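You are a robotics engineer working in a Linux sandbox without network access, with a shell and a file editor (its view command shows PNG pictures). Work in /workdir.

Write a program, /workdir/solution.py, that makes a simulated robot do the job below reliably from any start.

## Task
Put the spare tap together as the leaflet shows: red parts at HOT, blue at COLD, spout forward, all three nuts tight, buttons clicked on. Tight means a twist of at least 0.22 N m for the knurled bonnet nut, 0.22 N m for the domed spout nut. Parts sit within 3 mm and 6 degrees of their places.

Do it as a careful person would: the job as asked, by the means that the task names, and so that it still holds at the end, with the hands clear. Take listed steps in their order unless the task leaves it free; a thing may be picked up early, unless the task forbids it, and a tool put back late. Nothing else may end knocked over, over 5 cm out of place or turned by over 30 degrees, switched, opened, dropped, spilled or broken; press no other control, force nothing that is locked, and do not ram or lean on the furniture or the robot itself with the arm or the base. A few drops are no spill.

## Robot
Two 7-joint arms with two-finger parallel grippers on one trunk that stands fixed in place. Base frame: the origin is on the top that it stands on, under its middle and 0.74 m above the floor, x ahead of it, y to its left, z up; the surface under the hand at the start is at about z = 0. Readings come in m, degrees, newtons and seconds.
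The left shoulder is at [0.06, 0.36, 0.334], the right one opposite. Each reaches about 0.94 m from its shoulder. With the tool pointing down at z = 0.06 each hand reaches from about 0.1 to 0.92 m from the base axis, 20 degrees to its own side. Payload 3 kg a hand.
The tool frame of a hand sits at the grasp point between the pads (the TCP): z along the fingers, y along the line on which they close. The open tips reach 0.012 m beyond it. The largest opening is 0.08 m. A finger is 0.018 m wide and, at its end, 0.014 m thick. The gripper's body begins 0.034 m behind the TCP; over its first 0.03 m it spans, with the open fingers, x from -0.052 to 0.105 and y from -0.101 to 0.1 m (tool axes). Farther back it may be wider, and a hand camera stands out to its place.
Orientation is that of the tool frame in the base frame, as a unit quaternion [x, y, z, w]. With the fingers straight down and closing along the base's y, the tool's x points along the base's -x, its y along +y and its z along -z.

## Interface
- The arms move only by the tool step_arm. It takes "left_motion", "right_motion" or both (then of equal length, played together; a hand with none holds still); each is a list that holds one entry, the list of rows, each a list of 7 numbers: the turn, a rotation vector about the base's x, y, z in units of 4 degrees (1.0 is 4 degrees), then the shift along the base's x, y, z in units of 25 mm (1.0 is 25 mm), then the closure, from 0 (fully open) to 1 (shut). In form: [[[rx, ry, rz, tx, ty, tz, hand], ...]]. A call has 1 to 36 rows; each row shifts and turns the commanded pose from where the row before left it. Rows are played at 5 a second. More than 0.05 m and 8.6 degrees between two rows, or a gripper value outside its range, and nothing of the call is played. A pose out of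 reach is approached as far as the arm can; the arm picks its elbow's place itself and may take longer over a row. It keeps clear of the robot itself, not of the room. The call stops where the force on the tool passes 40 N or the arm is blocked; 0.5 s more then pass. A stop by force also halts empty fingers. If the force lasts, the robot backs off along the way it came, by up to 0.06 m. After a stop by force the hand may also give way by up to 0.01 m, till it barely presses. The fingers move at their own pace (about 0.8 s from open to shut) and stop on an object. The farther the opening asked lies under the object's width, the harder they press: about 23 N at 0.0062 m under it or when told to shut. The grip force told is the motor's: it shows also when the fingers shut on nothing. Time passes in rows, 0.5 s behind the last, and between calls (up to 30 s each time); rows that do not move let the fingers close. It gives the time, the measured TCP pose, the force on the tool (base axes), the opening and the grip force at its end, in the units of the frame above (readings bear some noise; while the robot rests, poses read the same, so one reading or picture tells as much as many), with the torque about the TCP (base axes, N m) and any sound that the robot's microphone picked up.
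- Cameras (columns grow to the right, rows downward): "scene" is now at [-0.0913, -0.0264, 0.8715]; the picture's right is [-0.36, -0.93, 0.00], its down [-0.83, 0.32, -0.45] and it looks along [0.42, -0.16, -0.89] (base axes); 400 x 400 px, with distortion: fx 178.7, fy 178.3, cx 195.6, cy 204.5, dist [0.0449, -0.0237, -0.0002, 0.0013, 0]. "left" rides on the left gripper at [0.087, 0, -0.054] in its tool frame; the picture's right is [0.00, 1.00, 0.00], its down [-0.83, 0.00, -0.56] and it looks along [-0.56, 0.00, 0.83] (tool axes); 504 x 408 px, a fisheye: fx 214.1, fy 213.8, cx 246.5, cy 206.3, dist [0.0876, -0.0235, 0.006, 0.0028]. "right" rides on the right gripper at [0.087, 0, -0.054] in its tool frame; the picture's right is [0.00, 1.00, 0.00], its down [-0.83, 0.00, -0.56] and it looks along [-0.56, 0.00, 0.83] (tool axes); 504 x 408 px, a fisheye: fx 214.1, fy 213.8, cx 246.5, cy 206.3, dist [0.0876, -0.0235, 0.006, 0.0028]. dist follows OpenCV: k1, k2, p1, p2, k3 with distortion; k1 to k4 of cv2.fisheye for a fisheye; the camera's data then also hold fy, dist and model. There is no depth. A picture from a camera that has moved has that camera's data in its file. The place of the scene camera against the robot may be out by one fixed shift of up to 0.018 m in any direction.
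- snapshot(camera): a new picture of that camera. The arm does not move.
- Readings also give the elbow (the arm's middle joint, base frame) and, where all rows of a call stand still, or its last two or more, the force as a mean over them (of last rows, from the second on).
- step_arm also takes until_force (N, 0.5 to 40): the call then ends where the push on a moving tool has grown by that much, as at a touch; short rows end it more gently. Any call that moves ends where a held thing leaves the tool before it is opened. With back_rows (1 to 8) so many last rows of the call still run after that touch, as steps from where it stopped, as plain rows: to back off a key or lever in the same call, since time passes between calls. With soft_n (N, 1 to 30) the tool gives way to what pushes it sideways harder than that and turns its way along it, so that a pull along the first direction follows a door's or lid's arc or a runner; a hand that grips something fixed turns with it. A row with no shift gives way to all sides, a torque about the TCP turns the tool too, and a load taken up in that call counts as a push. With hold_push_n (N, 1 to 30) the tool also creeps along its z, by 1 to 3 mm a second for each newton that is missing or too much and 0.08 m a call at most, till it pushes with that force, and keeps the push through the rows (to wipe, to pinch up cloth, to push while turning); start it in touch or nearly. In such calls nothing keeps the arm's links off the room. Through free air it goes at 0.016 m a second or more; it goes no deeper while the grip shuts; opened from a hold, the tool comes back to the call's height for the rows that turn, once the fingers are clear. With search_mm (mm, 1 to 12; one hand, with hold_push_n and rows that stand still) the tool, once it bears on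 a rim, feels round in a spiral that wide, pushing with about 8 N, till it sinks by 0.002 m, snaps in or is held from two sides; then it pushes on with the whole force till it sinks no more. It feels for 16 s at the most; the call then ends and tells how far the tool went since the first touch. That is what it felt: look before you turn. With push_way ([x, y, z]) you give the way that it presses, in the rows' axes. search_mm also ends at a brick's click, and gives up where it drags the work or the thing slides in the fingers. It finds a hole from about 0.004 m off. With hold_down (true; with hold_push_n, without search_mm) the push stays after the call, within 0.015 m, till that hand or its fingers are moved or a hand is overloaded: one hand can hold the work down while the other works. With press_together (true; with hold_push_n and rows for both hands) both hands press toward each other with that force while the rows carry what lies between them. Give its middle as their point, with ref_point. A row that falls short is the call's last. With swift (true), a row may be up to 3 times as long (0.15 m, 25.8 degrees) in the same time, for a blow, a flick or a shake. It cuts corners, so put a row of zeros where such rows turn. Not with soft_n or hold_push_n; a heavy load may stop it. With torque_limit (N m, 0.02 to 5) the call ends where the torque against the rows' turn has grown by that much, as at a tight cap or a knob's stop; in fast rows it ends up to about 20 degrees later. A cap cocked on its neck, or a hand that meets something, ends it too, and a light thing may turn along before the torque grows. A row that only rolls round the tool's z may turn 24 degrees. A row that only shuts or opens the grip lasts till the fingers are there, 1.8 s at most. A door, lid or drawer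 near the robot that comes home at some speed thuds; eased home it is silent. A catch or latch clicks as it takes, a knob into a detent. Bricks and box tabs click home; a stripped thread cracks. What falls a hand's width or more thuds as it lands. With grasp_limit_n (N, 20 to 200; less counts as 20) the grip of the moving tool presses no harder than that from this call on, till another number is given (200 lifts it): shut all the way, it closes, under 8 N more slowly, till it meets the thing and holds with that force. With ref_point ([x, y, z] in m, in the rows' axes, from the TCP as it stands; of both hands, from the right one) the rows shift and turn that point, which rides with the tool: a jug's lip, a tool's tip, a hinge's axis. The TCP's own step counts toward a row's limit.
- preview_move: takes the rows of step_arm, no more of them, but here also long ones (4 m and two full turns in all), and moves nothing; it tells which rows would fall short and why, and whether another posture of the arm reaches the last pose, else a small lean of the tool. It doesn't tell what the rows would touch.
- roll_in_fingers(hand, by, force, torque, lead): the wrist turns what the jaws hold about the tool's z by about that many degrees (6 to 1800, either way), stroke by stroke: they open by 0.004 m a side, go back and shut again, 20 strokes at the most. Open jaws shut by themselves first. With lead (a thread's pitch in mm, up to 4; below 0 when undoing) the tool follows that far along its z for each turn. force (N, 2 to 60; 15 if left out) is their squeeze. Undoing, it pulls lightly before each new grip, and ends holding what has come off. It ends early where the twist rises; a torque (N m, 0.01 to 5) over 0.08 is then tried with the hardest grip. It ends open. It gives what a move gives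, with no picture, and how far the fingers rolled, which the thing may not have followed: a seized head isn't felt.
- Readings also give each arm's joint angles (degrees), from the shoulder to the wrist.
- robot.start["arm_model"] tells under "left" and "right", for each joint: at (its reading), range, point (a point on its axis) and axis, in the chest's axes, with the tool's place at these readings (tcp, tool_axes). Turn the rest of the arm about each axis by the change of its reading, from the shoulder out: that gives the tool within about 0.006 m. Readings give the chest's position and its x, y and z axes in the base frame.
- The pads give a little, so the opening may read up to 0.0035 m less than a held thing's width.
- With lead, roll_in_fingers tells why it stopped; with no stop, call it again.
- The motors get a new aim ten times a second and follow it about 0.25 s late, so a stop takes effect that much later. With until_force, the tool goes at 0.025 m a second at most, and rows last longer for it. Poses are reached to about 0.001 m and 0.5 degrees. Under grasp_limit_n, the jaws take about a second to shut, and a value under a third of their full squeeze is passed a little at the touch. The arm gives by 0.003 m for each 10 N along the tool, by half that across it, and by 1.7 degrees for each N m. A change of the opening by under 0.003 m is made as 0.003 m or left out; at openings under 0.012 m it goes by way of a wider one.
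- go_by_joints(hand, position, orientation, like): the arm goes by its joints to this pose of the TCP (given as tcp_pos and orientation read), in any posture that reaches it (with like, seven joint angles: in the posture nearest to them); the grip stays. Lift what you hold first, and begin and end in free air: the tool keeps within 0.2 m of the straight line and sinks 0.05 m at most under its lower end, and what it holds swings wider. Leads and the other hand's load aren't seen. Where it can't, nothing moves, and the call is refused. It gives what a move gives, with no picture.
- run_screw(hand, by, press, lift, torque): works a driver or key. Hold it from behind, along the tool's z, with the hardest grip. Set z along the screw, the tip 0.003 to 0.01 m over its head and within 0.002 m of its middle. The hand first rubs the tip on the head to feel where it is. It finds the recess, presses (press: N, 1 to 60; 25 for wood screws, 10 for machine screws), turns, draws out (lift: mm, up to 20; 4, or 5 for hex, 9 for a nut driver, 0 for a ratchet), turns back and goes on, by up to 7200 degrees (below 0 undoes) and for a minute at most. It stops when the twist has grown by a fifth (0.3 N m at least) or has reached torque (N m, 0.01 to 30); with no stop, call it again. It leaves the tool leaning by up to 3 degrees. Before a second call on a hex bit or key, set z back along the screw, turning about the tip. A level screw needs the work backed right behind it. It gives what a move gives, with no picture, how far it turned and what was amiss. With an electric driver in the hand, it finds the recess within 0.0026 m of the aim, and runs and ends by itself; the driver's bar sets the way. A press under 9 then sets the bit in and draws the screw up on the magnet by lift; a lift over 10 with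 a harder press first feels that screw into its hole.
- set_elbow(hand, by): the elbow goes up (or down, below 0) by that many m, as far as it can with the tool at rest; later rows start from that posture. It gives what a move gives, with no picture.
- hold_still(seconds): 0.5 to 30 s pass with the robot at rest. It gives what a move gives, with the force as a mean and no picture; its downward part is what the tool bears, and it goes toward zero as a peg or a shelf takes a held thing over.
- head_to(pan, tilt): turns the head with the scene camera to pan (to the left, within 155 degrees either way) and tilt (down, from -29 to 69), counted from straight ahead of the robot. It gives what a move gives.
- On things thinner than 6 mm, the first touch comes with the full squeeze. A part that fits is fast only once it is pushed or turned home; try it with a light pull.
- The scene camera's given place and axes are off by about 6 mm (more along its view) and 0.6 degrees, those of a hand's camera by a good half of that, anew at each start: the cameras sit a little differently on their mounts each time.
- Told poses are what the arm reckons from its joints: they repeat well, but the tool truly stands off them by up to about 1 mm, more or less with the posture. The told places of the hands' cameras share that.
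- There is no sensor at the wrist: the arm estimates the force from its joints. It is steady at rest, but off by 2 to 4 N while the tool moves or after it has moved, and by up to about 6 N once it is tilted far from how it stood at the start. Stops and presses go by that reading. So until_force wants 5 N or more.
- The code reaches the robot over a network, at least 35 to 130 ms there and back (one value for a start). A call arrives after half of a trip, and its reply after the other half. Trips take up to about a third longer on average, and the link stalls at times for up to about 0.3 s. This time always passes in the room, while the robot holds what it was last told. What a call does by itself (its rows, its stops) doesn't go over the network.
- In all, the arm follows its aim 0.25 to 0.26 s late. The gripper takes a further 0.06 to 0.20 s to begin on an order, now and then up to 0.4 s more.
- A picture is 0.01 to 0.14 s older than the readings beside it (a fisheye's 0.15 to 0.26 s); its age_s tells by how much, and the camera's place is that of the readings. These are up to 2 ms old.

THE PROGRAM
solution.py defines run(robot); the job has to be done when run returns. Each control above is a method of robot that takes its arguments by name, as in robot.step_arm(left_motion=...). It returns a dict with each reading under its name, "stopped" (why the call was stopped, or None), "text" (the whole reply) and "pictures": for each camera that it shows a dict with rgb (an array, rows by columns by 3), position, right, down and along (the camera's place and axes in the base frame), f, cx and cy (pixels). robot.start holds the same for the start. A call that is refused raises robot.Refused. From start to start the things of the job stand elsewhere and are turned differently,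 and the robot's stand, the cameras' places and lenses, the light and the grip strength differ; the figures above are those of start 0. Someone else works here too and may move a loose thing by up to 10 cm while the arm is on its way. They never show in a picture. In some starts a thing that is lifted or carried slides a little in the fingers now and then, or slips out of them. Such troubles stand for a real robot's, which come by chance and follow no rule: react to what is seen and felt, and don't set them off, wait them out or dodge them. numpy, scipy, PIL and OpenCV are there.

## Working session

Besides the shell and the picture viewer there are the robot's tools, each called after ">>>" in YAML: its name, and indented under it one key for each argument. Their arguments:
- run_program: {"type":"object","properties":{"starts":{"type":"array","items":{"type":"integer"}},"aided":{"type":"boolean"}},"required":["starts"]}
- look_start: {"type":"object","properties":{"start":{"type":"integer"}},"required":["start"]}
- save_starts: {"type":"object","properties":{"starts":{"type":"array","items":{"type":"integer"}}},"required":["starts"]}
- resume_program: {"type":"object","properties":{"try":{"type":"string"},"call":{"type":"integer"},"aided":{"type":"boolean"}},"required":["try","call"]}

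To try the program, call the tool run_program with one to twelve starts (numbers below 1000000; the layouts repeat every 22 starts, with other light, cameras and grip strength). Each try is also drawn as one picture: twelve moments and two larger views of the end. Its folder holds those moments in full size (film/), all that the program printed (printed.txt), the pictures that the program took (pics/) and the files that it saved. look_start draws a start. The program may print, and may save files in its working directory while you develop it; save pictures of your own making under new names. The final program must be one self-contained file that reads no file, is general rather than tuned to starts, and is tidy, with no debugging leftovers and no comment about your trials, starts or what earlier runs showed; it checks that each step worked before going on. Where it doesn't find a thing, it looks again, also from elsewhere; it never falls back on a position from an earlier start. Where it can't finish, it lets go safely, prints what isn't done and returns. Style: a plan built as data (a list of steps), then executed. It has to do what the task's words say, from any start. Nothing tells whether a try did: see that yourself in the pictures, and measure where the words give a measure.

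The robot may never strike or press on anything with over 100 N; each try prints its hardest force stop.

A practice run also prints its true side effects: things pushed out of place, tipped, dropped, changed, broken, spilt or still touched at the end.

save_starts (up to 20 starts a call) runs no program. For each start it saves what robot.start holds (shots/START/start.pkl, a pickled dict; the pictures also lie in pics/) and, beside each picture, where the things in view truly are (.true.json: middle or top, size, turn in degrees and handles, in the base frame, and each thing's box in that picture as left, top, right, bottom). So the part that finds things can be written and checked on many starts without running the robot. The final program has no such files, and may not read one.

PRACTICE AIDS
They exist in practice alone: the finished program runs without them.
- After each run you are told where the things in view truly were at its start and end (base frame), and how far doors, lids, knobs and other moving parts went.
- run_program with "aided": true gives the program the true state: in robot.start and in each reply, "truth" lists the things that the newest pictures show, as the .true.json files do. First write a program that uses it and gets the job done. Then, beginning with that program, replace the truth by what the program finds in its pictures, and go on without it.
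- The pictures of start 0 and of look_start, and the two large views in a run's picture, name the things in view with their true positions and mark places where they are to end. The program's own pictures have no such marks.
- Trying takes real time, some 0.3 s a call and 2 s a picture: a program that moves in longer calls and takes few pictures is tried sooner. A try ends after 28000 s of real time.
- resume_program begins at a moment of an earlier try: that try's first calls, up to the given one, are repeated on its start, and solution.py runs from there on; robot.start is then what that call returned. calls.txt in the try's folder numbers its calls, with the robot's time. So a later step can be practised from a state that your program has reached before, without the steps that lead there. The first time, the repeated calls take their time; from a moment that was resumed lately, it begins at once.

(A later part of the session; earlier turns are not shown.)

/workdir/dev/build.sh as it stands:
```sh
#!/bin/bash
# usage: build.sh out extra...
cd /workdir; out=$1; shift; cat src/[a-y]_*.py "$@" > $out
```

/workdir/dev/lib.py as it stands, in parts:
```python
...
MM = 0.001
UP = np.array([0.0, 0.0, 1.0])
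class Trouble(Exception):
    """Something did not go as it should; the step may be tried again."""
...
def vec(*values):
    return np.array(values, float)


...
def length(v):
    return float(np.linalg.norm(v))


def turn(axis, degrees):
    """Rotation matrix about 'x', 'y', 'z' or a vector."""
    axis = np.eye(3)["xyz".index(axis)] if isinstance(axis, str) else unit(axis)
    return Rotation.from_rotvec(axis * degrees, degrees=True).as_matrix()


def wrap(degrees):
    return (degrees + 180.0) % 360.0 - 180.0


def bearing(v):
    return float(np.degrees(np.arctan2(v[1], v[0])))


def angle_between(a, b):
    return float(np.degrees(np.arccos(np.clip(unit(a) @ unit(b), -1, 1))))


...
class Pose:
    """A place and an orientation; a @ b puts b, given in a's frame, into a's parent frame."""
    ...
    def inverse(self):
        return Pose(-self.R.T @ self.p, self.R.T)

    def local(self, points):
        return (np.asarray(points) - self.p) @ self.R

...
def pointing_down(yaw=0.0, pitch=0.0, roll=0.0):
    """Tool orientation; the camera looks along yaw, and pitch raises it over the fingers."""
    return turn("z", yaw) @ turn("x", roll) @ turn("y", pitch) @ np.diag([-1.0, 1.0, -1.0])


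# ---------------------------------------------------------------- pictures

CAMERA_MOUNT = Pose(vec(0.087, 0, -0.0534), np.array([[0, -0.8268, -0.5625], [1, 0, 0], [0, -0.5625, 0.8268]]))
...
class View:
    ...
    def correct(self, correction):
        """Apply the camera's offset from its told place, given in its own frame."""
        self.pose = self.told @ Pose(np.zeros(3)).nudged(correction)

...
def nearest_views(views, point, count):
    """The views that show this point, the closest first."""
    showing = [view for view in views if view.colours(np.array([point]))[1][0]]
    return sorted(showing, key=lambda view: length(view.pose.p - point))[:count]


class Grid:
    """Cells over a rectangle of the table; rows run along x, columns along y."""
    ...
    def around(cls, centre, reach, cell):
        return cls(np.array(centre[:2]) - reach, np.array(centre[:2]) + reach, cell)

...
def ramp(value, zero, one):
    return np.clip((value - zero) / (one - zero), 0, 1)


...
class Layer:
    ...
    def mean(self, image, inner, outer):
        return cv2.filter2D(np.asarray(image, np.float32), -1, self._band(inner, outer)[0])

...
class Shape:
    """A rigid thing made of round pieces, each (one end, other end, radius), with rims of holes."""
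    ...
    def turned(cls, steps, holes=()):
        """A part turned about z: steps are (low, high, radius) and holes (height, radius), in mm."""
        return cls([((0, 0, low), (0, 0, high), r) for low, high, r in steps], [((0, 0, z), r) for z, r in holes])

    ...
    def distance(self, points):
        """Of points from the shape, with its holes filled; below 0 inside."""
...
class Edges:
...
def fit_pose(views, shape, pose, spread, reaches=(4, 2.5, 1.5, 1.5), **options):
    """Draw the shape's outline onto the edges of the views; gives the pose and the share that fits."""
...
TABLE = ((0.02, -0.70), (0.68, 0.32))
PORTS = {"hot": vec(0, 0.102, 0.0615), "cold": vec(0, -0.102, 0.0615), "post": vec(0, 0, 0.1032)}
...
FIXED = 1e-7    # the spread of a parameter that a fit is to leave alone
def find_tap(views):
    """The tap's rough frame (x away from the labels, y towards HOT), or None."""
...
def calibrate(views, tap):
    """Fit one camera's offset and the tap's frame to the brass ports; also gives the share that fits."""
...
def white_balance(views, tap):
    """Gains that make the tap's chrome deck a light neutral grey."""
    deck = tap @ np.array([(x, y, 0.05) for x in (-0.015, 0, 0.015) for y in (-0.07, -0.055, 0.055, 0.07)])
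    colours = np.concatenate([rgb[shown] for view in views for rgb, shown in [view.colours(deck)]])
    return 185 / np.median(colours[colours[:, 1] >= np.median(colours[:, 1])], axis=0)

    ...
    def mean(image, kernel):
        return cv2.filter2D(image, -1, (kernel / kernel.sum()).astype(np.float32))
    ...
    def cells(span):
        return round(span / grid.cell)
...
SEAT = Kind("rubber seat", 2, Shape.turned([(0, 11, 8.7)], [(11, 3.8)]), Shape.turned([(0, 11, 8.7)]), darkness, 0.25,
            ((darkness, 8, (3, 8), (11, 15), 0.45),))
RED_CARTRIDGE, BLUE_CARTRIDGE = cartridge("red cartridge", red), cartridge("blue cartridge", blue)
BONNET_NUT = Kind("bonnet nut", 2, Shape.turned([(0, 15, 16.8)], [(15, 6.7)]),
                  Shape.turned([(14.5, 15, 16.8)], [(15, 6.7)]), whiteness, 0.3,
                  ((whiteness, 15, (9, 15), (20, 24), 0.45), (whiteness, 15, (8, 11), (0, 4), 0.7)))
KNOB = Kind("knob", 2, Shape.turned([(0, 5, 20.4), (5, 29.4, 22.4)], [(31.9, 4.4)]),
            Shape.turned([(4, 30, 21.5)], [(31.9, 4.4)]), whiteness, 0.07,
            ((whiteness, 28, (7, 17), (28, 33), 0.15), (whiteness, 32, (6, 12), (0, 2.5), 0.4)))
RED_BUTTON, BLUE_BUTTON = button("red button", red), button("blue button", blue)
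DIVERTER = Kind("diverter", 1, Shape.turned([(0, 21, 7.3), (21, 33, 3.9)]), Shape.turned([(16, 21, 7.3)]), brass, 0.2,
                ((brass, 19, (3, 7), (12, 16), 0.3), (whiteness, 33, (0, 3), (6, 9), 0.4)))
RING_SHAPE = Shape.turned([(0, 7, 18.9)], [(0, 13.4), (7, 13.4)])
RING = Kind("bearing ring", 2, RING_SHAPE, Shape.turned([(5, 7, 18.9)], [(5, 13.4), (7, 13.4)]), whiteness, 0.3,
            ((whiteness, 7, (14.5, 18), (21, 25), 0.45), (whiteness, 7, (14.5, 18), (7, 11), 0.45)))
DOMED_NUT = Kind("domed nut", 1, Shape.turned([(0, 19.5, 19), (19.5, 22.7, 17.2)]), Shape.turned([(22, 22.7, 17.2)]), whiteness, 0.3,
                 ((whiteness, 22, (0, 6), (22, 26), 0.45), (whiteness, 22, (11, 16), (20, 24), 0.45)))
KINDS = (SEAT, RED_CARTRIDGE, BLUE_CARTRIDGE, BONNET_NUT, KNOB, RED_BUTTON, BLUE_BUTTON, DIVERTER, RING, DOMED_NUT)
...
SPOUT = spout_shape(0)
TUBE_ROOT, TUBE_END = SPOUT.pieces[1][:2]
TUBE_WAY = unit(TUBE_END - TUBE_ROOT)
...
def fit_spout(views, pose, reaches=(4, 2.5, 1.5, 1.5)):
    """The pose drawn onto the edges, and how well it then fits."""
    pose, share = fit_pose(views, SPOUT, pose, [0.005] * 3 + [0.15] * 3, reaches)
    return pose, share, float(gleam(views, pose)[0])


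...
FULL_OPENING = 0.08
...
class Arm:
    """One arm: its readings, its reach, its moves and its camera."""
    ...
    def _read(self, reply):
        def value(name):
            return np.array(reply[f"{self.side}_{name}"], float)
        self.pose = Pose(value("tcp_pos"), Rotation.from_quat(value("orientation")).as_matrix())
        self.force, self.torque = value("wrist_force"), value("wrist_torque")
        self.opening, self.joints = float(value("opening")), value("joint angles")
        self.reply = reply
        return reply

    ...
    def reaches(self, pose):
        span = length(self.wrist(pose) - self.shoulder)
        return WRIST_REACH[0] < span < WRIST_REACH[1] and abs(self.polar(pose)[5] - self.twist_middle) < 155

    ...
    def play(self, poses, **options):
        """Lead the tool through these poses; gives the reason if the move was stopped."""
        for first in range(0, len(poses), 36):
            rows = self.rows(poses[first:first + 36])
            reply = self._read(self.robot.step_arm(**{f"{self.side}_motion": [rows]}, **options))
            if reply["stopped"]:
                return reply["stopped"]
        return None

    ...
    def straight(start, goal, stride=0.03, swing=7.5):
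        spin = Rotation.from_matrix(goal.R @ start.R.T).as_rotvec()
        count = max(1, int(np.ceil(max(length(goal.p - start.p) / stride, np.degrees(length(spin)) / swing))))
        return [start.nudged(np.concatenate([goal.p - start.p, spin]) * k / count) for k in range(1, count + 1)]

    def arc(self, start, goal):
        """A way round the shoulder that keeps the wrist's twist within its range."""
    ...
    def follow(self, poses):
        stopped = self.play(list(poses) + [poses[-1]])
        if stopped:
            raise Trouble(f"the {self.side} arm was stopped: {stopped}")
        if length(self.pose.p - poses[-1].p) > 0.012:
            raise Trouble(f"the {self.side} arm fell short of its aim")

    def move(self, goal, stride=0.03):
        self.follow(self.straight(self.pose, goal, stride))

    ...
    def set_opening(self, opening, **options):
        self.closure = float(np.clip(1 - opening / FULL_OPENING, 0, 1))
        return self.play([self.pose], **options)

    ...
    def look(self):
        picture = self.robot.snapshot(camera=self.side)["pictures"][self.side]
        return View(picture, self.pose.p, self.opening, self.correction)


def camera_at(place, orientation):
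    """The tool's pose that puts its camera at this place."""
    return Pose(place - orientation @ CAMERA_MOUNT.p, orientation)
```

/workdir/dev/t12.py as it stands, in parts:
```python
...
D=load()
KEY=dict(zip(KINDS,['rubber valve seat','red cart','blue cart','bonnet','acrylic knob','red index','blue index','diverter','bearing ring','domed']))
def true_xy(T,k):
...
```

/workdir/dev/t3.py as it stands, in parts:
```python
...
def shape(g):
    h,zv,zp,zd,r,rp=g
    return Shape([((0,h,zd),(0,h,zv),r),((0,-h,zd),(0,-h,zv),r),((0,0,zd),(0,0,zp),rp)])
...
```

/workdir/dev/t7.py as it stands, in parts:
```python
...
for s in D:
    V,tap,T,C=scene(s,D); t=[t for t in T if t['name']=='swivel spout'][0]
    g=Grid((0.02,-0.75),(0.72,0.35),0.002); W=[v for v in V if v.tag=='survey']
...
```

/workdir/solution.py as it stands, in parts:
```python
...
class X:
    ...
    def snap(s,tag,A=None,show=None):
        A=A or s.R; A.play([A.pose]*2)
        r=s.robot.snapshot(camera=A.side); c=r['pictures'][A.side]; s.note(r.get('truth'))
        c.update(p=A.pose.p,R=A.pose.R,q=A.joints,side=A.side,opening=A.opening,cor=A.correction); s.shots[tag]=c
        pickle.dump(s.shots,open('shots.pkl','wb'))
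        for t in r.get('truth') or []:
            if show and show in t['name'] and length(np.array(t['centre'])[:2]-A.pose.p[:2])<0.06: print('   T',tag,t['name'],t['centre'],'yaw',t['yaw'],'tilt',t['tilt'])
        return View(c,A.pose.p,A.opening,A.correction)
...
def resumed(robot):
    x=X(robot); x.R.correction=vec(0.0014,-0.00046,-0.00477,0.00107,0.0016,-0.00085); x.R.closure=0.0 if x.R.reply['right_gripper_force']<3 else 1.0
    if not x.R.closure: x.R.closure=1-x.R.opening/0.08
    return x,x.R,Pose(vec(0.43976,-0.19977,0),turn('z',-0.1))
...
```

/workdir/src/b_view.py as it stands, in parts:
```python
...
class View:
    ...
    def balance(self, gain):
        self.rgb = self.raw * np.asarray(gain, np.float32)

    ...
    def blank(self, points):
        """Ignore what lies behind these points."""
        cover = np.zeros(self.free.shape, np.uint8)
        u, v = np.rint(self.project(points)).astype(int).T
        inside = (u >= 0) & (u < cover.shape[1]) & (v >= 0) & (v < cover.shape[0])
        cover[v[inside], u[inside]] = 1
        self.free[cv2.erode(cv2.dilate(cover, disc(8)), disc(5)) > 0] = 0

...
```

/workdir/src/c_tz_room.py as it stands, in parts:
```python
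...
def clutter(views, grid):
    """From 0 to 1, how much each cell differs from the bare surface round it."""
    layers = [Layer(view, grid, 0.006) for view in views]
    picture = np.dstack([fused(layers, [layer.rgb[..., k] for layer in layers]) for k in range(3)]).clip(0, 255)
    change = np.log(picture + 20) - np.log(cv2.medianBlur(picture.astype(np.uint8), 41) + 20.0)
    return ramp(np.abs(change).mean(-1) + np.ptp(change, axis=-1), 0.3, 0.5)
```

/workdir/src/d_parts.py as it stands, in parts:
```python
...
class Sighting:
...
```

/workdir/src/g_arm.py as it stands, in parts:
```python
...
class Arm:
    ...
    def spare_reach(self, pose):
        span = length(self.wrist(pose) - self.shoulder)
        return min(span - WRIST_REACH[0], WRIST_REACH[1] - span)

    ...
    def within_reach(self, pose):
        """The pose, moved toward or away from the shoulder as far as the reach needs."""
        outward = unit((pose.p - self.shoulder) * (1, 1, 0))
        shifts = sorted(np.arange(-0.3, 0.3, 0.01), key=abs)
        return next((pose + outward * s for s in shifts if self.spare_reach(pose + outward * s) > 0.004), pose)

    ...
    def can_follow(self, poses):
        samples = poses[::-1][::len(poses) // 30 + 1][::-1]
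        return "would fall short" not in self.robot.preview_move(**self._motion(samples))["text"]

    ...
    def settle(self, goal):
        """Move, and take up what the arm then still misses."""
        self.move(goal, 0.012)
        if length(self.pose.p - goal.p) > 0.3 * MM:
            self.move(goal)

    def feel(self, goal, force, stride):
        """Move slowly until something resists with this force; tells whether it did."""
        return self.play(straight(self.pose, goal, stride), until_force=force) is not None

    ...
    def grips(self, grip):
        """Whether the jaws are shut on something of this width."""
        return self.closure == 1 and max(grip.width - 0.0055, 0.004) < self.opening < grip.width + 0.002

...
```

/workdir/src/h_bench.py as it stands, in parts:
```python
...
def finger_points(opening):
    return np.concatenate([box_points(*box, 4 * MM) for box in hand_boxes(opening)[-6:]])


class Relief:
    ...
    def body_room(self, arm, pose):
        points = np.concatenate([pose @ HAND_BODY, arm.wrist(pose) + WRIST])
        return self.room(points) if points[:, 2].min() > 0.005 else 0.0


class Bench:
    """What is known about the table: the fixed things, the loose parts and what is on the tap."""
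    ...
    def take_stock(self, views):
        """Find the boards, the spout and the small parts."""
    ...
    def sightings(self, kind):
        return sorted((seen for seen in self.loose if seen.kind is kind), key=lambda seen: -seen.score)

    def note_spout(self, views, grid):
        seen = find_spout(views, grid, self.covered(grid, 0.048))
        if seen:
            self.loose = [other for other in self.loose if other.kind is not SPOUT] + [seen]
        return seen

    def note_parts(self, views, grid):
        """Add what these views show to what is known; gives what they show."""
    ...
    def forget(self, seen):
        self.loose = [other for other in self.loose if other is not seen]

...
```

```bash
cd /workdir && cat > src/i_scout.py <<'E'
# ---------------------------------------------------------------- moving about and looking

SWEEPS = {  # camera places and attitudes (x, y, z, yaw, pitch) that cover the table
    "left": ((0.44, 0.2, 0.36, 0, 20), (0.28, 0.2, 0.3, -20, 30), (0.13, 0.12, 0.3, -60, 30), (0.29, 0.02, 0.3, -30, 25)),
    "right": ((0.44, 0.02, 0.36, 20, 20), (0.44, -0.18, 0.36, 10, 20), (0.3, -0.16, 0.3, 20, 25), (0.15, -0.16, 0.3, 60, 30),
              (0.26, -0.36, 0.3, 0, 32), (0.44, -0.38, 0.36, 0, 20), (0.4, -0.58, 0.36, -10, 20), (0.2, -0.58, 0.3, -40, 30)),
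}


class Scout:
    """Takes the arms over the table and keeps the bench's record up to date."""

    def __init__(self, robot):
        self.arms = [Arm(robot, "left"), Arm(robot, "right")]
        self.bench = self.worker = self.helper = None

    def way(self, arm, goal, relief):
        """Poses that lead up, over and down to the goal, clear of everything; or None."""
        def climb(pose, height):
            return [arm.within_reach(pose + UP * rise) for rise in np.arange(0, max(height - pose.p[2], MM), 0.025)]

        def clear(poses, margin):
            return all(relief.body_room(arm, pose) >= margin and relief.room(pose @ ahead) >= margin for pose in poses)
        ahead = finger_points(FULL_OPENING * (1 - arm.closure) if arm.held is None else arm.opening)
        if arm.held:
            ahead = np.concatenate([ahead, arm.held.pose @ arm.held.kind.shape.skin[::3]])
        direct = straight(arm.pose, goal)
        if len(direct) <= 4 and clear(direct, 0.005) and abs(arm.twist(goal) - arm.twist(arm.pose)) < 60:
            return direct
        for height in (0.19, 0.25, 0.31, 0.37, 0.43):
            up, down = climb(arm.pose, height), climb(goal, height)[::-1]
            over = [arm.within_reach(pose) for pose in arm.arc(up[-1], down[0])]
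            if clear(over, 0.010) and clear(down[:-1], 0.002):
                corners = [arm.pose, *up[1:], *over, *down[1:-1], goal]
                return [pose for a, b in zip(corners, corners[1:]) for pose in straight(a, b, 0.046, 8.4)]
        return None

    def try_go(self, arm, goal, relief=None, park=True):
        """Travel to the goal if there is a way; the other arm first gets out of it."""
        for other in self.arms:
            if park and other is not arm and length(other.pose.p - other.parking.p) > 0.02:
                self.go(other, other.parking, park=False)
        path = self.way(arm, goal, relief or self.bench.relief())
        if path is None or not arm.can_follow(path):
            return False
        arm.follow(path)
        return True

    def go(self, arm, goal, **options):
        if not self.try_go(arm, goal, **options):
            raise Trouble(f"the {arm.side} arm found no clear way")

    def sweep(self, shift=(0, 0, 0)):
        """Pictures of the whole table, by arm, taken from above everything that stands on it."""
        views = {}
        for arm in self.arms:
            arm.closure = 0.0
            arm.move(arm.within_reach(arm.pose + UP * max(0.36 - arm.pose.p[2], 0)))
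        for arm in self.arms[::-1]:
            arm.follow(arm.arc(arm.pose, arm.parking))
        for arm in self.arms:
            views[arm] = []
            for *place, yaw, pitch in SWEEPS[arm.side]:
                goal = camera_at(vec(*place) + shift, pointing_down(yaw, pitch))
                arm.follow(arm.arc(arm.pose, arm.within_reach(goal)))
                views[arm].append(arm.look())
            arm.follow(arm.arc(arm.pose, arm.parking))
        return views

    def survey(self):
        """Find the tap, calibrate both cameras on it and take stock of the table."""
        for shift in ((0, 0, 0), (-0.04, 0.05, 0.04)):
            views = self.sweep(shift)
            everything = [view for arm in self.arms for view in views[arm]]
            tap = find_tap(everything)
            if tap:
                break
        else:
            raise Trouble("the tap is nowhere to be seen")
        self.worker, self.helper = sorted(self.arms, key=lambda arm: length(arm.shoulder - tap.p))
        for arm in self.arms:
            arm.gain = white_balance(views[arm], tap)
            for view in views[arm]:
                view.balance(arm.gain)
        self.bench = Bench(tap, self.arms, everything)
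        close = {arm: self.round_the_tap(arm) for arm in (self.helper, self.worker)}
        for arm, doubt in ((self.worker, 0.005), (self.helper, 0.0003)):
            arm.correction, tap, share = calibrate(close[arm] + nearest_views(views[arm], tap.p, 3), tap, doubt)
            if arm is self.worker and share < 0.15:
                raise Trouble("the tap's ports do not show clearly enough")
            for view in views[arm] + close[arm]:
                view.correct(arm.correction)
            if arm is self.worker:
                self.bench = Bench(tap, self.arms, everything)
        self.bench.take_stock(everything + close[self.worker])

    def round_the_tap(self, arm):
        """Pictures of the tap's ports from all sides."""
        views = []
        stops = (("hot", -135), ("post", -80), ("cold", -25), ("post", 25), ("hot", 80), ("cold", 135))
        for port, twist in stops if arm is self.worker else stops[::2]:
            place = self.bench.tap @ (PORTS[port] * (1, 1, 0) + UP * 0.16)
            yaw = bearing(place - arm.shoulder) + arm.twist_middle + twist
            if self.try_go(arm, arm.within_reach(Pose(place, pointing_down(yaw)))):
                views.append(arm.look())
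        return views

    def peek(self, point, heading):
        """A picture of this point from a hand's height, from the side that the heading names; or None."""
        place = point * (1, 1, 0) + turn("z", heading) @ vec(0.07, 0, 0.24)
        relief = self.bench.relief()
        for arm in (self.worker, self.helper):
            if arm.held:
                continue
            arm.closure = 0.0
            poses = [camera_at(place, pointing_down(yaw, pitch)) for yaw in range(0, 360, 30) for pitch in (10, 25, 40)]
            poses = [pose for pose in poses if arm.reaches(pose) and relief.body_room(arm, pose) >= 0.01]
            poses.sort(key=lambda pose: angle_between((pose @ CAMERA_MOUNT).R[:, 2], point - place)
                       + 0.15 * abs(arm.twist(pose) - arm.twist(arm.pose)))
            if any(self.try_go(arm, pose, relief) for pose in poses[:3]):
                return arm.look()
        return None

    def scan(self, point, first_heading=0):
        """Pictures of this point from three sides; the parts that they show are noted."""
        views = [view for k in range(3) for view in [self.peek(point, first_heading + 120 * k)] if view]
        self.bench.note_parts(views, Grid.around(point, 0.17, TABLE.cell))
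        return views


E
cat > src/j_handle.py <<'E'
# ---------------------------------------------------------------- taking up and setting down

TUBE = Pose(TUBE_ROOT, turn("y", -np.degrees(np.arcsin(TUBE_WAY[2]))))     # x along the tube, z over it
PLAY = 0.010            # of the open jaws round a part
LIFT = 0.04             # from a grasp to the pose from which the hand looks and comes down
ROOM_COST = {0.0: np.inf, 0.002: 4.0, 0.005: 1.5, 0.010: 0.0}


def part_grasp(kind, yaw, pitch):
    """The tool's pose on an upright part, with the fingertips' lowest corner at the grip's height."""
    R = pointing_down(yaw, pitch)
    aside = -np.clip(pitch / 4, -5, 5) * MM
    rise = (0.009 - abs(aside)) * abs(np.sin(np.radians(pitch)))
    return Pose(UP * (kind.grip.height + rise) - R @ vec(aside, 0, 0.012), R)


def tube_grasp(station, roll, yaw=0.0, pitch=0.0):
    """The tool's pose on the spout's tube; at yaw 0 the camera is on the side of the hub."""
    R = turn("x", roll) @ pointing_down(yaw, pitch)
    return TUBE @ Pose(vec(station, 0, 0) - R @ vec(0, 0, 0.003), R)


def roll_round_tube(grasp):
    behind = -TUBE.R.T @ grasp.R[:, 2]
    return float(np.degrees(np.arctan2(-behind[1], behind[2])))


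class Handler(Scout):
    """Finds parts, takes them up and sets them aside."""

    def grasps(self, seen):
        """Ways to grip a part, each as (cost, tool pose in the part's frame, whether it suits the fitting)."""
        kind = seen.kind
        if kind is not SPOUT:
            return [(abs(pitch) / 12, part_grasp(kind, yaw, pitch), abs(pitch) <= kind.grip.lean)
                    for yaw in range(0, 360, 10) for pitch in (-15, 0, 10, 20, 30, 40, 50)]
        level = roll_round_tube(Pose(np.zeros(3), seen.pose.R.T @ pointing_down()))
        options = []
        for station, lean, yaw, pitch in itertools.product((0.04, 0.055, 0.07, 0.09), range(-20, 21, 10), (0, 180), range(-15, 50, 15)):
            grasp, roll = tube_grasp(station, level + lean, yaw, pitch), abs(wrap(level + lean))
            if SPOUT_SHAPE.distance(grasp @ HAND_BODY[::3]).min() > 0.004:
                options.append((abs(station - 0.05) / 0.02 + abs(pitch - 5) / 15 + min(roll, 60) / 15 + abs(lean) / 30, grasp, yaw == 0))
        return options

    def plan_grasps(self, seen, relief):
        """Grasps that an arm reaches and that have room, the best first, as (arm, grasp, suits)."""
        fingers = finger_points(seen.kind.grip.width + PLAY)
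        plans = []
        for (cost, grasp, suits), arm in itertools.product(self.grasps(seen), self.arms):
            pose = seen.pose @ grasp
            if not (arm.reaches(pose) and arm.reaches(pose + UP * LIFT)):
                continue
            tips = pose @ fingers
            cost += ROOM_COST[relief.room(tips)]
            body = relief.body_room(arm, pose)
            cost += 2 * ROOM_COST[body if body >= 0.005 else 0.0]
            low = tips[(tips[:, 2] < 0.022) & (seen.kind.shape.distance(seen.pose.local(tips)) > 0.009)]
            cost += 5 * self.bench.clutter[TABLE.cells(low)].sum() / (len(low) + 30)
            cost += abs(arm.twist(pose)) / 150 + ramp(arm.spare_reach(pose + UP * LIFT), 0.015, 0)
            suits = suits and arm is self.worker
            plans.append((cost + (0 if suits else 6), arm, grasp, suits))
        return [plan[1:] for plan in sorted(plans, key=lambda plan: plan[0]) if plan[0] < np.inf]

    def look_closely(self, arm, seen):
        """The part as the hand's camera sees it now, or None if it is not there."""
        view = arm.look()
        if seen.kind is SPOUT:
            now = fit_spout([view], seen.pose, (3, 2))
            there = now.score > 0.15 and length(now.pose @ TUBE_END - seen.pose @ TUBE_END) < 0.006
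            return seen if there else None
        found = self.bench.note_parts([view], Grid.around(seen.pose.p, 0.06, 1.5 * MM))
        return next((now for now in found if now.kind is seen.kind and length(now.pose.p - seen.pose.p) < 0.006), None)

    def take(self, seen, plans):
        """Take up a part by the first plan that has a way to it; gives that plan, or None if the part has gone."""
        kind, relief = seen.kind, self.bench.relief(without=[seen])
        for arm, grasp, suits in plans[:4] + plans[4:60:6]:
            arm.closure = 1 - (kind.grip.width + PLAY) / FULL_OPENING
            if self.try_go(arm, seen.pose @ grasp + UP * LIFT, relief):
                break
        else:
            raise Trouble(f"no arm finds a way to the {kind.name}")
        now = self.look_closely(arm, seen)
        self.bench.loose = [other for other in self.bench.loose
                            if other.kind is not kind or length(other.pose.p - seen.pose.p) > 0.01]
        if now is None:
            self.look_for(kind, seen.pose)
            return None
        self.bench.loose.append(now)
        goal = now.pose @ grasp
        arm.settle(goal + UP * LIFT)
        if arm.feel(goal, 8, 4 * MM) and arm.pose.p[2] > goal.p[2] + 0.003:
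            raise Trouble(f"the fingers met something over the {kind.name}")
        arm.settle(goal)
        self.bench.forget(now)
        self.close_on(arm, Sighting(kind, grasp.inverse(), now.score))
        arm.move(arm.pose + UP * LIFT, 0.012)
        self.check_grip(arm)
        return arm, grasp, suits

    def close_on(self, arm, held):
        arm.set_opening(0, grasp_limit_n=held.kind.grip.squeeze)
        arm.play([arm.pose] * 2)
        arm.held = held
        self.check_grip(arm)

    @staticmethod
    def check_grip(arm):
        if not arm.grips(arm.held.kind.grip):
            raise Trouble(f"the {arm.held.kind.name} is not between the fingers as it should be")

    @staticmethod
    def let_go(arm):
        """Open the jaws; gives the part as it then stands."""
        seen = Sighting(arm.held.kind, arm.pose @ arm.held.pose, arm.held.score)
        arm.set_opening(seen.kind.grip.width + PLAY)
        arm.held = None
        return seen

    def set_aside(self, arm):
        """Set what the hand holds down on a bare spot that the working arm reaches well."""
        bench, held = self.bench, arm.held
        relief = bench.relief()
        taken = (relief.grown[0.002] > 0) | (bench.clutter > 0.5)
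        bare = ndimage.distance_transform_edt(~taken) * TABLE.cell
        spots = [xy for xy in TABLE.xy[::10, ::10].reshape(-1, 2)
                 if 0.31 < length(xy - self.worker.shoulder[:2]) < 0.6 and 0.15 < xy[0] < bench.tap.p[0] + 0.05]
        attitude = (arm.pose @ held.pose).R
        skin = held.kind.shape.skin[::5]
        options = []
        for xy, yaw in itertools.product(spots, range(0, 360, 30)):
            R = turn("z", yaw) @ attitude
            points = skin @ R.T
            part = Pose(vec(*(xy - points[:, :2].mean(0)), -points[:, 2].min()), R)
            gap = min(bare[TABLE.cells(part @ skin)].min(), 0.05)
            if gap > 0.012:
                options.append((length(xy - arm.pose.p[:2]) / 20 - gap, part @ held.pose.inverse()))
        options = (pose for _, pose in sorted(options, key=lambda option: option[0])
                   if arm.reaches(pose) and arm.reaches(pose + UP * LIFT) and relief.body_room(arm, pose) >= 0.005)
        for pose in itertools.islice(options, 12):
            if self.try_go(arm, pose + UP * LIFT, relief):
                break
        else:
            raise Trouble(f"there is no bare spot for the {held.kind.name}")
        if not arm.feel(pose + UP * 0.006, 6, 4 * MM):
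            arm.feel(pose + UP * -0.002, 6, 1.2 * MM)
        seen = self.let_go(arm)
        if seen.kind is not SPOUT:
            seen.pose = Pose(seen.pose.p * (1, 1, 0))
        bench.loose.append(seen)
        arm.move(arm.pose + UP * LIFT)

    def look_for(self, kind, pose, first_heading=0):
        """Look round the place where a part was last known to be."""
        middle = pose @ kind.shape.skin.mean(0)
        views = self.scan(middle, first_heading)
        if kind is SPOUT:
            self.bench.note_spout(views, Grid.around(middle, 0.2, TABLE.cell))

    def refresh_spout(self, seen):
        """The spout as it lies now, from close by; or None."""
        self.bench.forget(seen)
        self.look_for(SPOUT, seen.pose)
        return next(iter(self.bench.sightings(SPOUT)), None)

    def move_aside(self, seen):
        """Take a part out of the way of another one."""
        place = seen.pose @ seen.kind.shape.skin.mean(0)
        seen = self.refresh_spout(seen) if seen.kind is SPOUT else seen
        plans = seen and self.plan_grasps(seen, self.bench.relief(without=[seen]))
        plan = plans and self.take(seen, plans)
        if plan:
            self.bench.clutter[TABLE.cells(seen.pose @ seen.kind.shape.skin)] = 1
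            self.set_aside(plan[0])
            self.scan(place, 60)

    def find(self, kind):
        """The best sighting of this kind; where there is none, the hands look again and from elsewhere."""
        bench = self.bench

        def under_the_spout():
            for spout in bench.sightings(SPOUT):
                self.move_aside(spout)

        def round_the_tap():
            for side in (1, -1):
                self.scan(bench.tap @ vec(0, 0.1 * side, 0), 30 * side)

        def everywhere():
            views = [view for pictures in self.sweep((-0.04, 0.05, 0.02)).values() for view in pictures]
            if kind is SPOUT:
                bench.note_spout(views, TABLE)
            bench.note_parts(views, TABLE)
        for search in (round_the_tap, under_the_spout, everywhere):
            if not bench.sightings(kind):
                search()
        if not bench.sightings(kind):
            raise Trouble(f"no {kind.name} is to be seen")
        return bench.sightings(kind)[0]

    def fetch(self, kind):
        """Bring a part of this kind into the working hand, in a grip that suits its fitting."""
        for _ in range(8):
            seen = self.find(kind)
            seen = self.refresh_spout(seen) if kind is SPOUT else seen
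            if seen is None:
                continue
            plans = self.plan_grasps(seen, self.bench.relief(without=[seen]))
            if not plans:
                neighbours = [other for other in self.bench.loose if other is not seen]
                if not neighbours:
                    break
                self.move_aside(min(neighbours, key=lambda other: other.kind.shape.distance(other.pose.local(seen.pose.p))))
                continue
            plan = self.take(seen, plans)
            if plan and plan[2]:
                return
            if plan:
                self.set_aside(plan[0])
        raise Trouble(f"the {kind.name} could not be taken up")


E
cat > src/k_fit.py <<'E'
# ---------------------------------------------------------------- fitting the parts

@dataclass(frozen=True)
class Step:
    """One part onto one port.

    aim is what the camera finds there, as (low, high, radius) in mm, and by which tone. The part's foot
    is led down to the height rests, pushed with so many newtons, and belongs at the height home.
    """
    kind: Kind
    port: str
    aim: tuple
    rests: float
    home: float
    push: float = 6.0
    finish: str = "release"

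    @property
    def name(self):
        return f"{self.kind.name} at {self.port.upper() if self.port != 'post' else 'the post'}"


THREAD_PITCH = 1.5 * MM
HOVER = 0.028


class Fitter(Handler):
    """Carries out the steps of the plan."""

    def attitudes(self, step, axis, relief):
        """The held part's orientations on its port that leave the hand room, the best first."""
        arm, options = self.worker, []
        spout = self.bench.tap.R @ turn("z", 180)
        for R in [spout] if step.kind is SPOUT else [turn("z", yaw) for yaw in range(0, 360, 10)]:
            pose = Pose(axis + UP * step.rests, R) @ arm.held.pose.inverse()
            hover = pose + UP * (step.aim[1] * MM + HOVER - step.rests)
            room = relief.body_room(arm, pose)
            if room >= 0.005 and arm.reaches(pose) and arm.reaches(hover):
                twist = 135 if step.finish == "screw" else arm.twist(arm.pose) / 2
                options.append((2 * ROOM_COST[room] + abs(arm.twist(pose) - twist) / 60 + ramp(arm.spare_reach(hover), 0.02, 0), R))
        return [R for _, R in sorted(options, key=lambda option: option[0])]

    def sight_port(self, view, step, axis):
        """The port's axis as this view shows it."""
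        *outline, tone = step.aim
        pose, share = fit_pose([view], Shape.turned([outline]), Pose(axis), [0.001, 0.001] + [FIXED] * 4,
                               (3, 2, 1.5), creases=False, tone=tone, spacing=0.7 * MM)
        return pose.p if share > 0.1 and length(pose.p - axis) < 0.003 else axis

    def hand_over(self, change):
        """Pass the spout to the other hand and back, so that the working hand grips it further round its tube."""
        worker, helper = self.worker, self.helper
        station = Pose((worker.shoulder + helper.shoulder) * (0.5, 0.5, 0) + vec(0.36, 0, 0.27), turn("z", 180))
        for giver, taker, apart in ((worker, helper, 140 + helper.sign * change / 2), (helper, worker, 140 - helper.sign * change / 2)):
            roll = roll_round_tube(giver.held.pose.inverse())
            spout = station @ Pose(np.zeros(3), turn("x", giver.sign * apart / 2 - roll)) @ TUBE.inverse()
            if giver is worker:
                self.go(giver, spout @ giver.held.pose.inverse(), park=False)
            else:
                giver.move(spout @ giver.held.pose.inverse())
            roll += taker.sign * apart
            grasp = tube_grasp(0.04, roll) if taker is worker else tube_grasp(0.11, roll, 180)
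            goal = giver.pose @ giver.held.pose @ grasp
            taker.closure = 0.4
            self.go(taker, goal + goal.R[:, 2] * -0.1, park=False)
            if taker.feel(goal, 8, 5 * MM):
                raise Trouble("the hands met")
            self.close_on(taker, Sighting(SPOUT, grasp.inverse(), 1.0))
            self.let_go(giver)
            giver.set_opening(0.048)
            giver.move(giver.pose + giver.pose.R[:, 2] * -0.1)
            self.check_grip(taker)

    def sight_held(self, arm, view):
        """Bring the held spout's place in the hand up to date."""
        tool = arm.pose
        seen = fit_spout([view], tool @ arm.held.pose, (6, 4, 2.5, 1.5))
        arm.held.pose = tool.inverse() @ seen.pose

    def bring_over(self, step):
        """Hold the part over its port; gives the port's axis and the part's orientation."""
        arm, bench = self.worker, self.bench
        axis = bench.tap @ (PORTS[step.port] * (1, 1, 0))
        relief = bench.relief(bare_port=step.port)
        for _ in range(3):
            if step.kind is not SPOUT or self.attitudes(step, axis, relief):
                break
            self.hand_over(np.clip(-roll_round_tube(arm.held.pose.inverse()), -100, 100))
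        for R in self.attitudes(step, axis, relief)[:6]:
            if self.try_go(arm, Pose(axis + UP * (step.aim[1] * MM + HOVER), R) @ arm.held.pose.inverse(), relief):
                break
        else:
            raise Trouble(f"the hand has no room for the {step.name}")
        self.check_grip(arm)
        view = arm.look()
        if step.kind is SPOUT:
            self.sight_held(arm, view)
        view.blank(arm.pose @ arm.held.pose @ step.kind.shape.skin)
        return self.sight_port(view, step, axis), R

    def lower(self, step, axis, R):
        """Lead the part down onto its place and push it home."""
        arm = self.worker

        def with_foot_at(height):
            return Pose(axis + UP * height, R) @ arm.held.pose.inverse()

        def foot():
            return (arm.pose @ arm.held.pose).p[2]
        arm.settle(with_foot_at(step.aim[1] * MM + 0.005))
        arm.heard = ""
        beyond = 0.0 if step.finish == "drop" else 0.002 + 0.0003 * step.push
        arm.feel(with_foot_at(step.rests - beyond), step.push, 1.5 * MM)
        if foot() > step.rests + 0.003:
            raise Trouble(f"the {step.name} does not go in")

    def screw(self, step, axis):
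        """Run the nut down its thread in strokes of the wrist, and tighten it."""
        arm, grip = self.worker, step.kind.grip
        low = step.home + grip.height + 0.013

        def stroke(to_twist, height, stride, **options):
            start, angle = arm.pose, to_twist - arm.twist(arm.pose)
            count = max(1, int(np.ceil(abs(angle) / stride)))
            shift = vec(*axis[:2], height) - start.p
            return arm.play([Pose(start.p + shift * k / count, turn("z", angle * k / count) @ start.R)
                             for k in range(1, count + 1)], **options)

        def take_hold(height):
            arm.set_opening(grip.width + PLAY)
            stroke(135, height, 22)
            self.close_on(arm, arm.held)
        for _ in range(9):
            lead = (arm.twist(arm.pose) + 135) / 360 * THREAD_PITCH
            if stroke(-135, arm.pose.p[2] - lead, 15, torque_limit=0.3):
                break
            take_hold(low + THREAD_PITCH * 0.75)
        else:
            raise Trouble(f"the {step.name} does not come tight")
        take_hold(low)
        stroke(15, low, 6, torque_limit=0.6)

    def confirm(self, step, axis, R):
        """Check in a picture that the part sits on its place."""
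        view = self.worker.look()
        seen = Sighting(step.kind, Pose(axis + UP * step.home, R), 1.0)
        self.bench.fitted.append(seen)

    def carry_out(self, step):
        arm = self.worker
        self.fetch(step.kind)
        axis, R = self.bring_over(step)
        self.lower(step, axis, R)
        if step.finish == "screw":
            self.screw(step, axis)
        self.let_go(arm)
        arm.move(arm.within_reach(arm.pose + UP * 0.05), 0.012)
        self.confirm(step, axis, R)


E
cat > src/l_plan.py <<'E'
# ---------------------------------------------------------------- the plan

VALVE, POST = (52, 61.4, 12.7, yellowness), (70, 103.1, 12.35, yellowness)
POST_END = (99, 103.1, 12.35, yellowness)
STEM = {"hot": (75, 106.6, 4.4, None), "cold": (75, 106.6, 4.4, None)}
STEM_END = {"hot": (103, 106.6, 4.4, None), "cold": (103, 106.6, 4.4, None)}
SIDES = ("hot", "cold")

PLAN = [
    *(Step(SEAT, side, VALVE, 0.056, 0.036) for side in SIDES),
    Step(RED_CARTRIDGE, "hot", VALVE, 0.048, 0.048),
    Step(BLUE_CARTRIDGE, "cold", VALVE, 0.048, 0.048),
    *(Step(BONNET_NUT, side, STEM[side], 0.056, 0.052, finish="screw") for side in SIDES),
    *(Step(KNOB, side, STEM[side], 0.070, 0.070, push=12) for side in SIDES),
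    Step(RED_BUTTON, "hot", STEM_END["hot"], 0.102, 0.102, push=16),
    Step(BLUE_BUTTON, "cold", STEM_END["cold"], 0.102, 0.102, push=16),
    Step(DIVERTER, "post", POST, 0.080, 0.080),
    Step(RING, "post", POST, 0.088, 0.050, finish="drop"),
    Step(SPOUT, "post", POST, 0.058, 0.058),
    Step(RING, "post", POST_END, 0.090, 0.090),
    Step(DOMED_NUT, "post", POST_END, 0.102, 0.098, finish="screw"),
]


E
cat > dev/log.py <<'E'
import pickle, traceback, time as _time, zlib
np.set_printoptions(precision=1, suppress=True, linewidth=200)
class Spy:
    """dev: logs calls, keeps pictures and truth"""
    def __init__(s, robot):
        s.r = robot; s.start = robot.start; s.Refused = robot.Refused; s.shots = []; s.truth = []; s.tag = ''; s.t = 0; s.f = open('calls.log', 'w'); s.n = 0
    def __getattr__(s, name):
        def call(**kw):
            r = getattr(s.r, name)(**kw); s.n += 1
            if 'time_s' in r: s.t = r['time_s']
            if r.get('truth'): s.truth = r['truth']
            if name == 'snapshot': s.last = r['pictures'][kw['camera']]; s.truth = r.get('truth') or []
            side = 'left' if 'left_motion' in kw else 'right'
            extra = [l for l in r['text'].split('\n') if l.startswith(('heard', 'stopped')) or 'would fall' in l]
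            o = {k: v for k, v in kw.items() if 'motion' not in k}
            if name == 'step_arm':
                m = np.array(kw[side + '_motion'][0]); g = lambda k: np.array(r[f'{side}_{k}'])
                print(s.n, f'{s.t:.0f}', s.tag, side[0], len(m), 'rz%.0f dz%.1f c%.2f' % (m[:, 2].sum() * 4, m[:, 5].sum() * 25, m[-1, 6]), o or '', g('tcp_pos') * 1000, 'F', g('wrist_force'), 'Tz%.2f' % g('wrist_torque')[2], 'op%.1f gf%.0f' % (g('opening') * 1000, g('gripper_force')), [e[:150] for e in extra] or '', file=s.f, flush=True)
            elif name != 'preview_move' or extra: print(s.n, name, o, [e[:200] for e in extra], file=s.f, flush=True)
            return r
        return call
SPY = None
def say(*a):
    print(f'[{SPY.n} {SPY.t:.0f}s]', *a, flush=True); print('##', *a, file=SPY.f, flush=True)
KEY = dict(zip(KINDS + (SPOUT,), ['rubber valve seat', 'red cart', 'blue cart', 'bonnet', 'acrylic knob', 'red index', 'blue index', 'diverter', 'bearing ring', 'domed', 'swivel spout']))
MID = dict(zip(KINDS + (SPOUT,), [vec(0, 0, z * MM) for z in (6, 30, 30, 8, 16, 5, 5, 17, 4, 13)] + [vec(.08, 0, .036)]))
def err(kind, pose):
    c = pose @ MID[kind]; T = [t for t in SPY.truth if KEY[kind] in t['name']]
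    if not T: return 'no truth'
    t = min(T, key=lambda t: length(t['centre'] - c))
    return f"true-est {(t['centre'] - c) * 1000} tilt {t['tilt']}/{angle_between(pose.R[:, 2], UP):.0f}" + (f" yaw {t['yaw']}/{bearing(pose.R[:, 0]) + 90:.0f}" if kind is SPOUT else '')
def hook(cls, name, after=None, before=None):
    old = getattr(cls, name); static = isinstance(cls.__dict__.get(name), staticmethod)
    def new(*a, **k):
        tag = SPY.tag
        if name != 'look': SPY.tag = name
        if before: before(*a, **k)
        try: r = old(*a, **k)
        finally: SPY.tag = tag
        if after: after(r, *a, **k)
        return r
    setattr(cls, name, staticmethod(new) if static else new)
def _look(v, arm):
    c = dict(SPY.last); c['rgb'] = cv2.imencode('.png', c['rgb'])[1]
    c.update(p=arm.pose.p, R=arm.pose.R, opening=arm.opening, cor=arm.correction, gain=arm.gain, side=arm.side, tag=SPY.tag, n=SPY.n, truth=SPY.truth, step=getattr(SPY, 'step', None),
             held=arm.held and (arm.held.kind.name, arm.held.pose.p, arm.held.pose.R))
    with open('shots.pkl', 'ab') as f: pickle.dump(c, f)
    if arm.held: say('   held', err(arm.held.kind, arm.pose @ arm.held.pose), 'op%.1f' % (arm.opening * 1000))
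hook(Arm, 'look', _look)
def _survey(r, s):
    say('tap', s.bench.tap.p * 1000, round(bearing(s.bench.tap.R[:, 0]), 2), [(a.correction * 1000) for a in s.arms])
    say(' '.join(f'{x.kind.name}:{x.score:.2f}({x.pose.p[0]*1000:.0f},{x.pose.p[1]*1000:.0f})' for x in s.bench.loose))
hook(Scout, 'survey', _survey)
hook(Scout, 'scan', before=lambda s, p, *a: say('  scan', p * 1000))
hook(Scout, 'sweep'); hook(Scout, 'round_the_tap')
hook(Handler, 'look_closely', lambda r, s, arm, seen: say('  close', seen.kind.name, seen.pose.p[:2] * 1000, arm.side, 'lean%.0f' % angle_between(-arm.pose.R[:, 2], UP), r and f'{r.score:.2f} moved {(r.pose.p - seen.pose.p)[:2] * 1000} ' + err(r.kind, r.pose)))
hook(Handler, 'take', lambda r, s, *a: r and (r[0].look(), None))
hook(Handler, 'set_aside', lambda r, s, arm: say('  set aside', s.bench.loose[-1].kind.name, s.bench.loose[-1].pose.p * 1000))
hook(Fitter, 'hand_over', before=lambda s, c: say('  hand over', c))
hook(Fitter, 'sight_held', lambda r, s, arm, v: say('   refit', err(arm.held.kind, arm.pose @ arm.held.pose)))
hook(Fitter, 'sight_port', lambda r, s, v, step, axis: say('  port', (r - axis)[:2] * 1000))
hook(Fitter, 'bring_over'); hook(Fitter, 'screw')
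hook(Fitter, 'lower', lambda r, s, step, *a: say('  foot %.1f' % ((s.worker.pose @ s.worker.held.pose).p[2] * 1000 - step.rests * 1000), s.worker.force, s.worker.heard))
hook(Fitter, 'confirm', lambda r, s, step, axis, R: say('  done', err(step.kind, Pose(axis + UP * step.home, R))))
def _step(s, step):
    SPY.step = PLAN.index(step); say('STEP', SPY.step, step.name)
    b = s.bench; N = lambda L: [(x.kind.name, x.pose.p, x.pose.R, x.score) for x in L]
    pickle.dump(dict(n=SPY.n, tap=(b.tap.p, b.tap.R), fixtures=b.fixtures.astype(np.float16), clutter=b.clutter.astype(np.float16), loose=N(b.loose), fitted=N(b.fitted), cor=[a.correction for a in s.arms], gain=[a.gain for a in s.arms], closure=[a.closure for a in s.arms], worker=s.arms.index(s.worker)), open(f'state{SPY.step}.pkl', 'wb'))
hook(Fitter, 'carry_out', before=_step)
E
cat > dev/r1.py <<'E'
def run(robot):
    global SPY
    SPY = Spy(robot); f = Fitter(SPY)
    try:
        f.survey()
        for step in PLAN: f.carry_out(step)
    except Exception:
        say(traceback.format_exc()[-700:])
E
dev/build.sh dev/lib.py && dev/build.sh solution.py dev/log.py dev/r1.py && python3 -c "import solution" && python3 -m pyflakes solution.py 2>&1 | head
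```

```text
python3.13: No module named pyflakes
```

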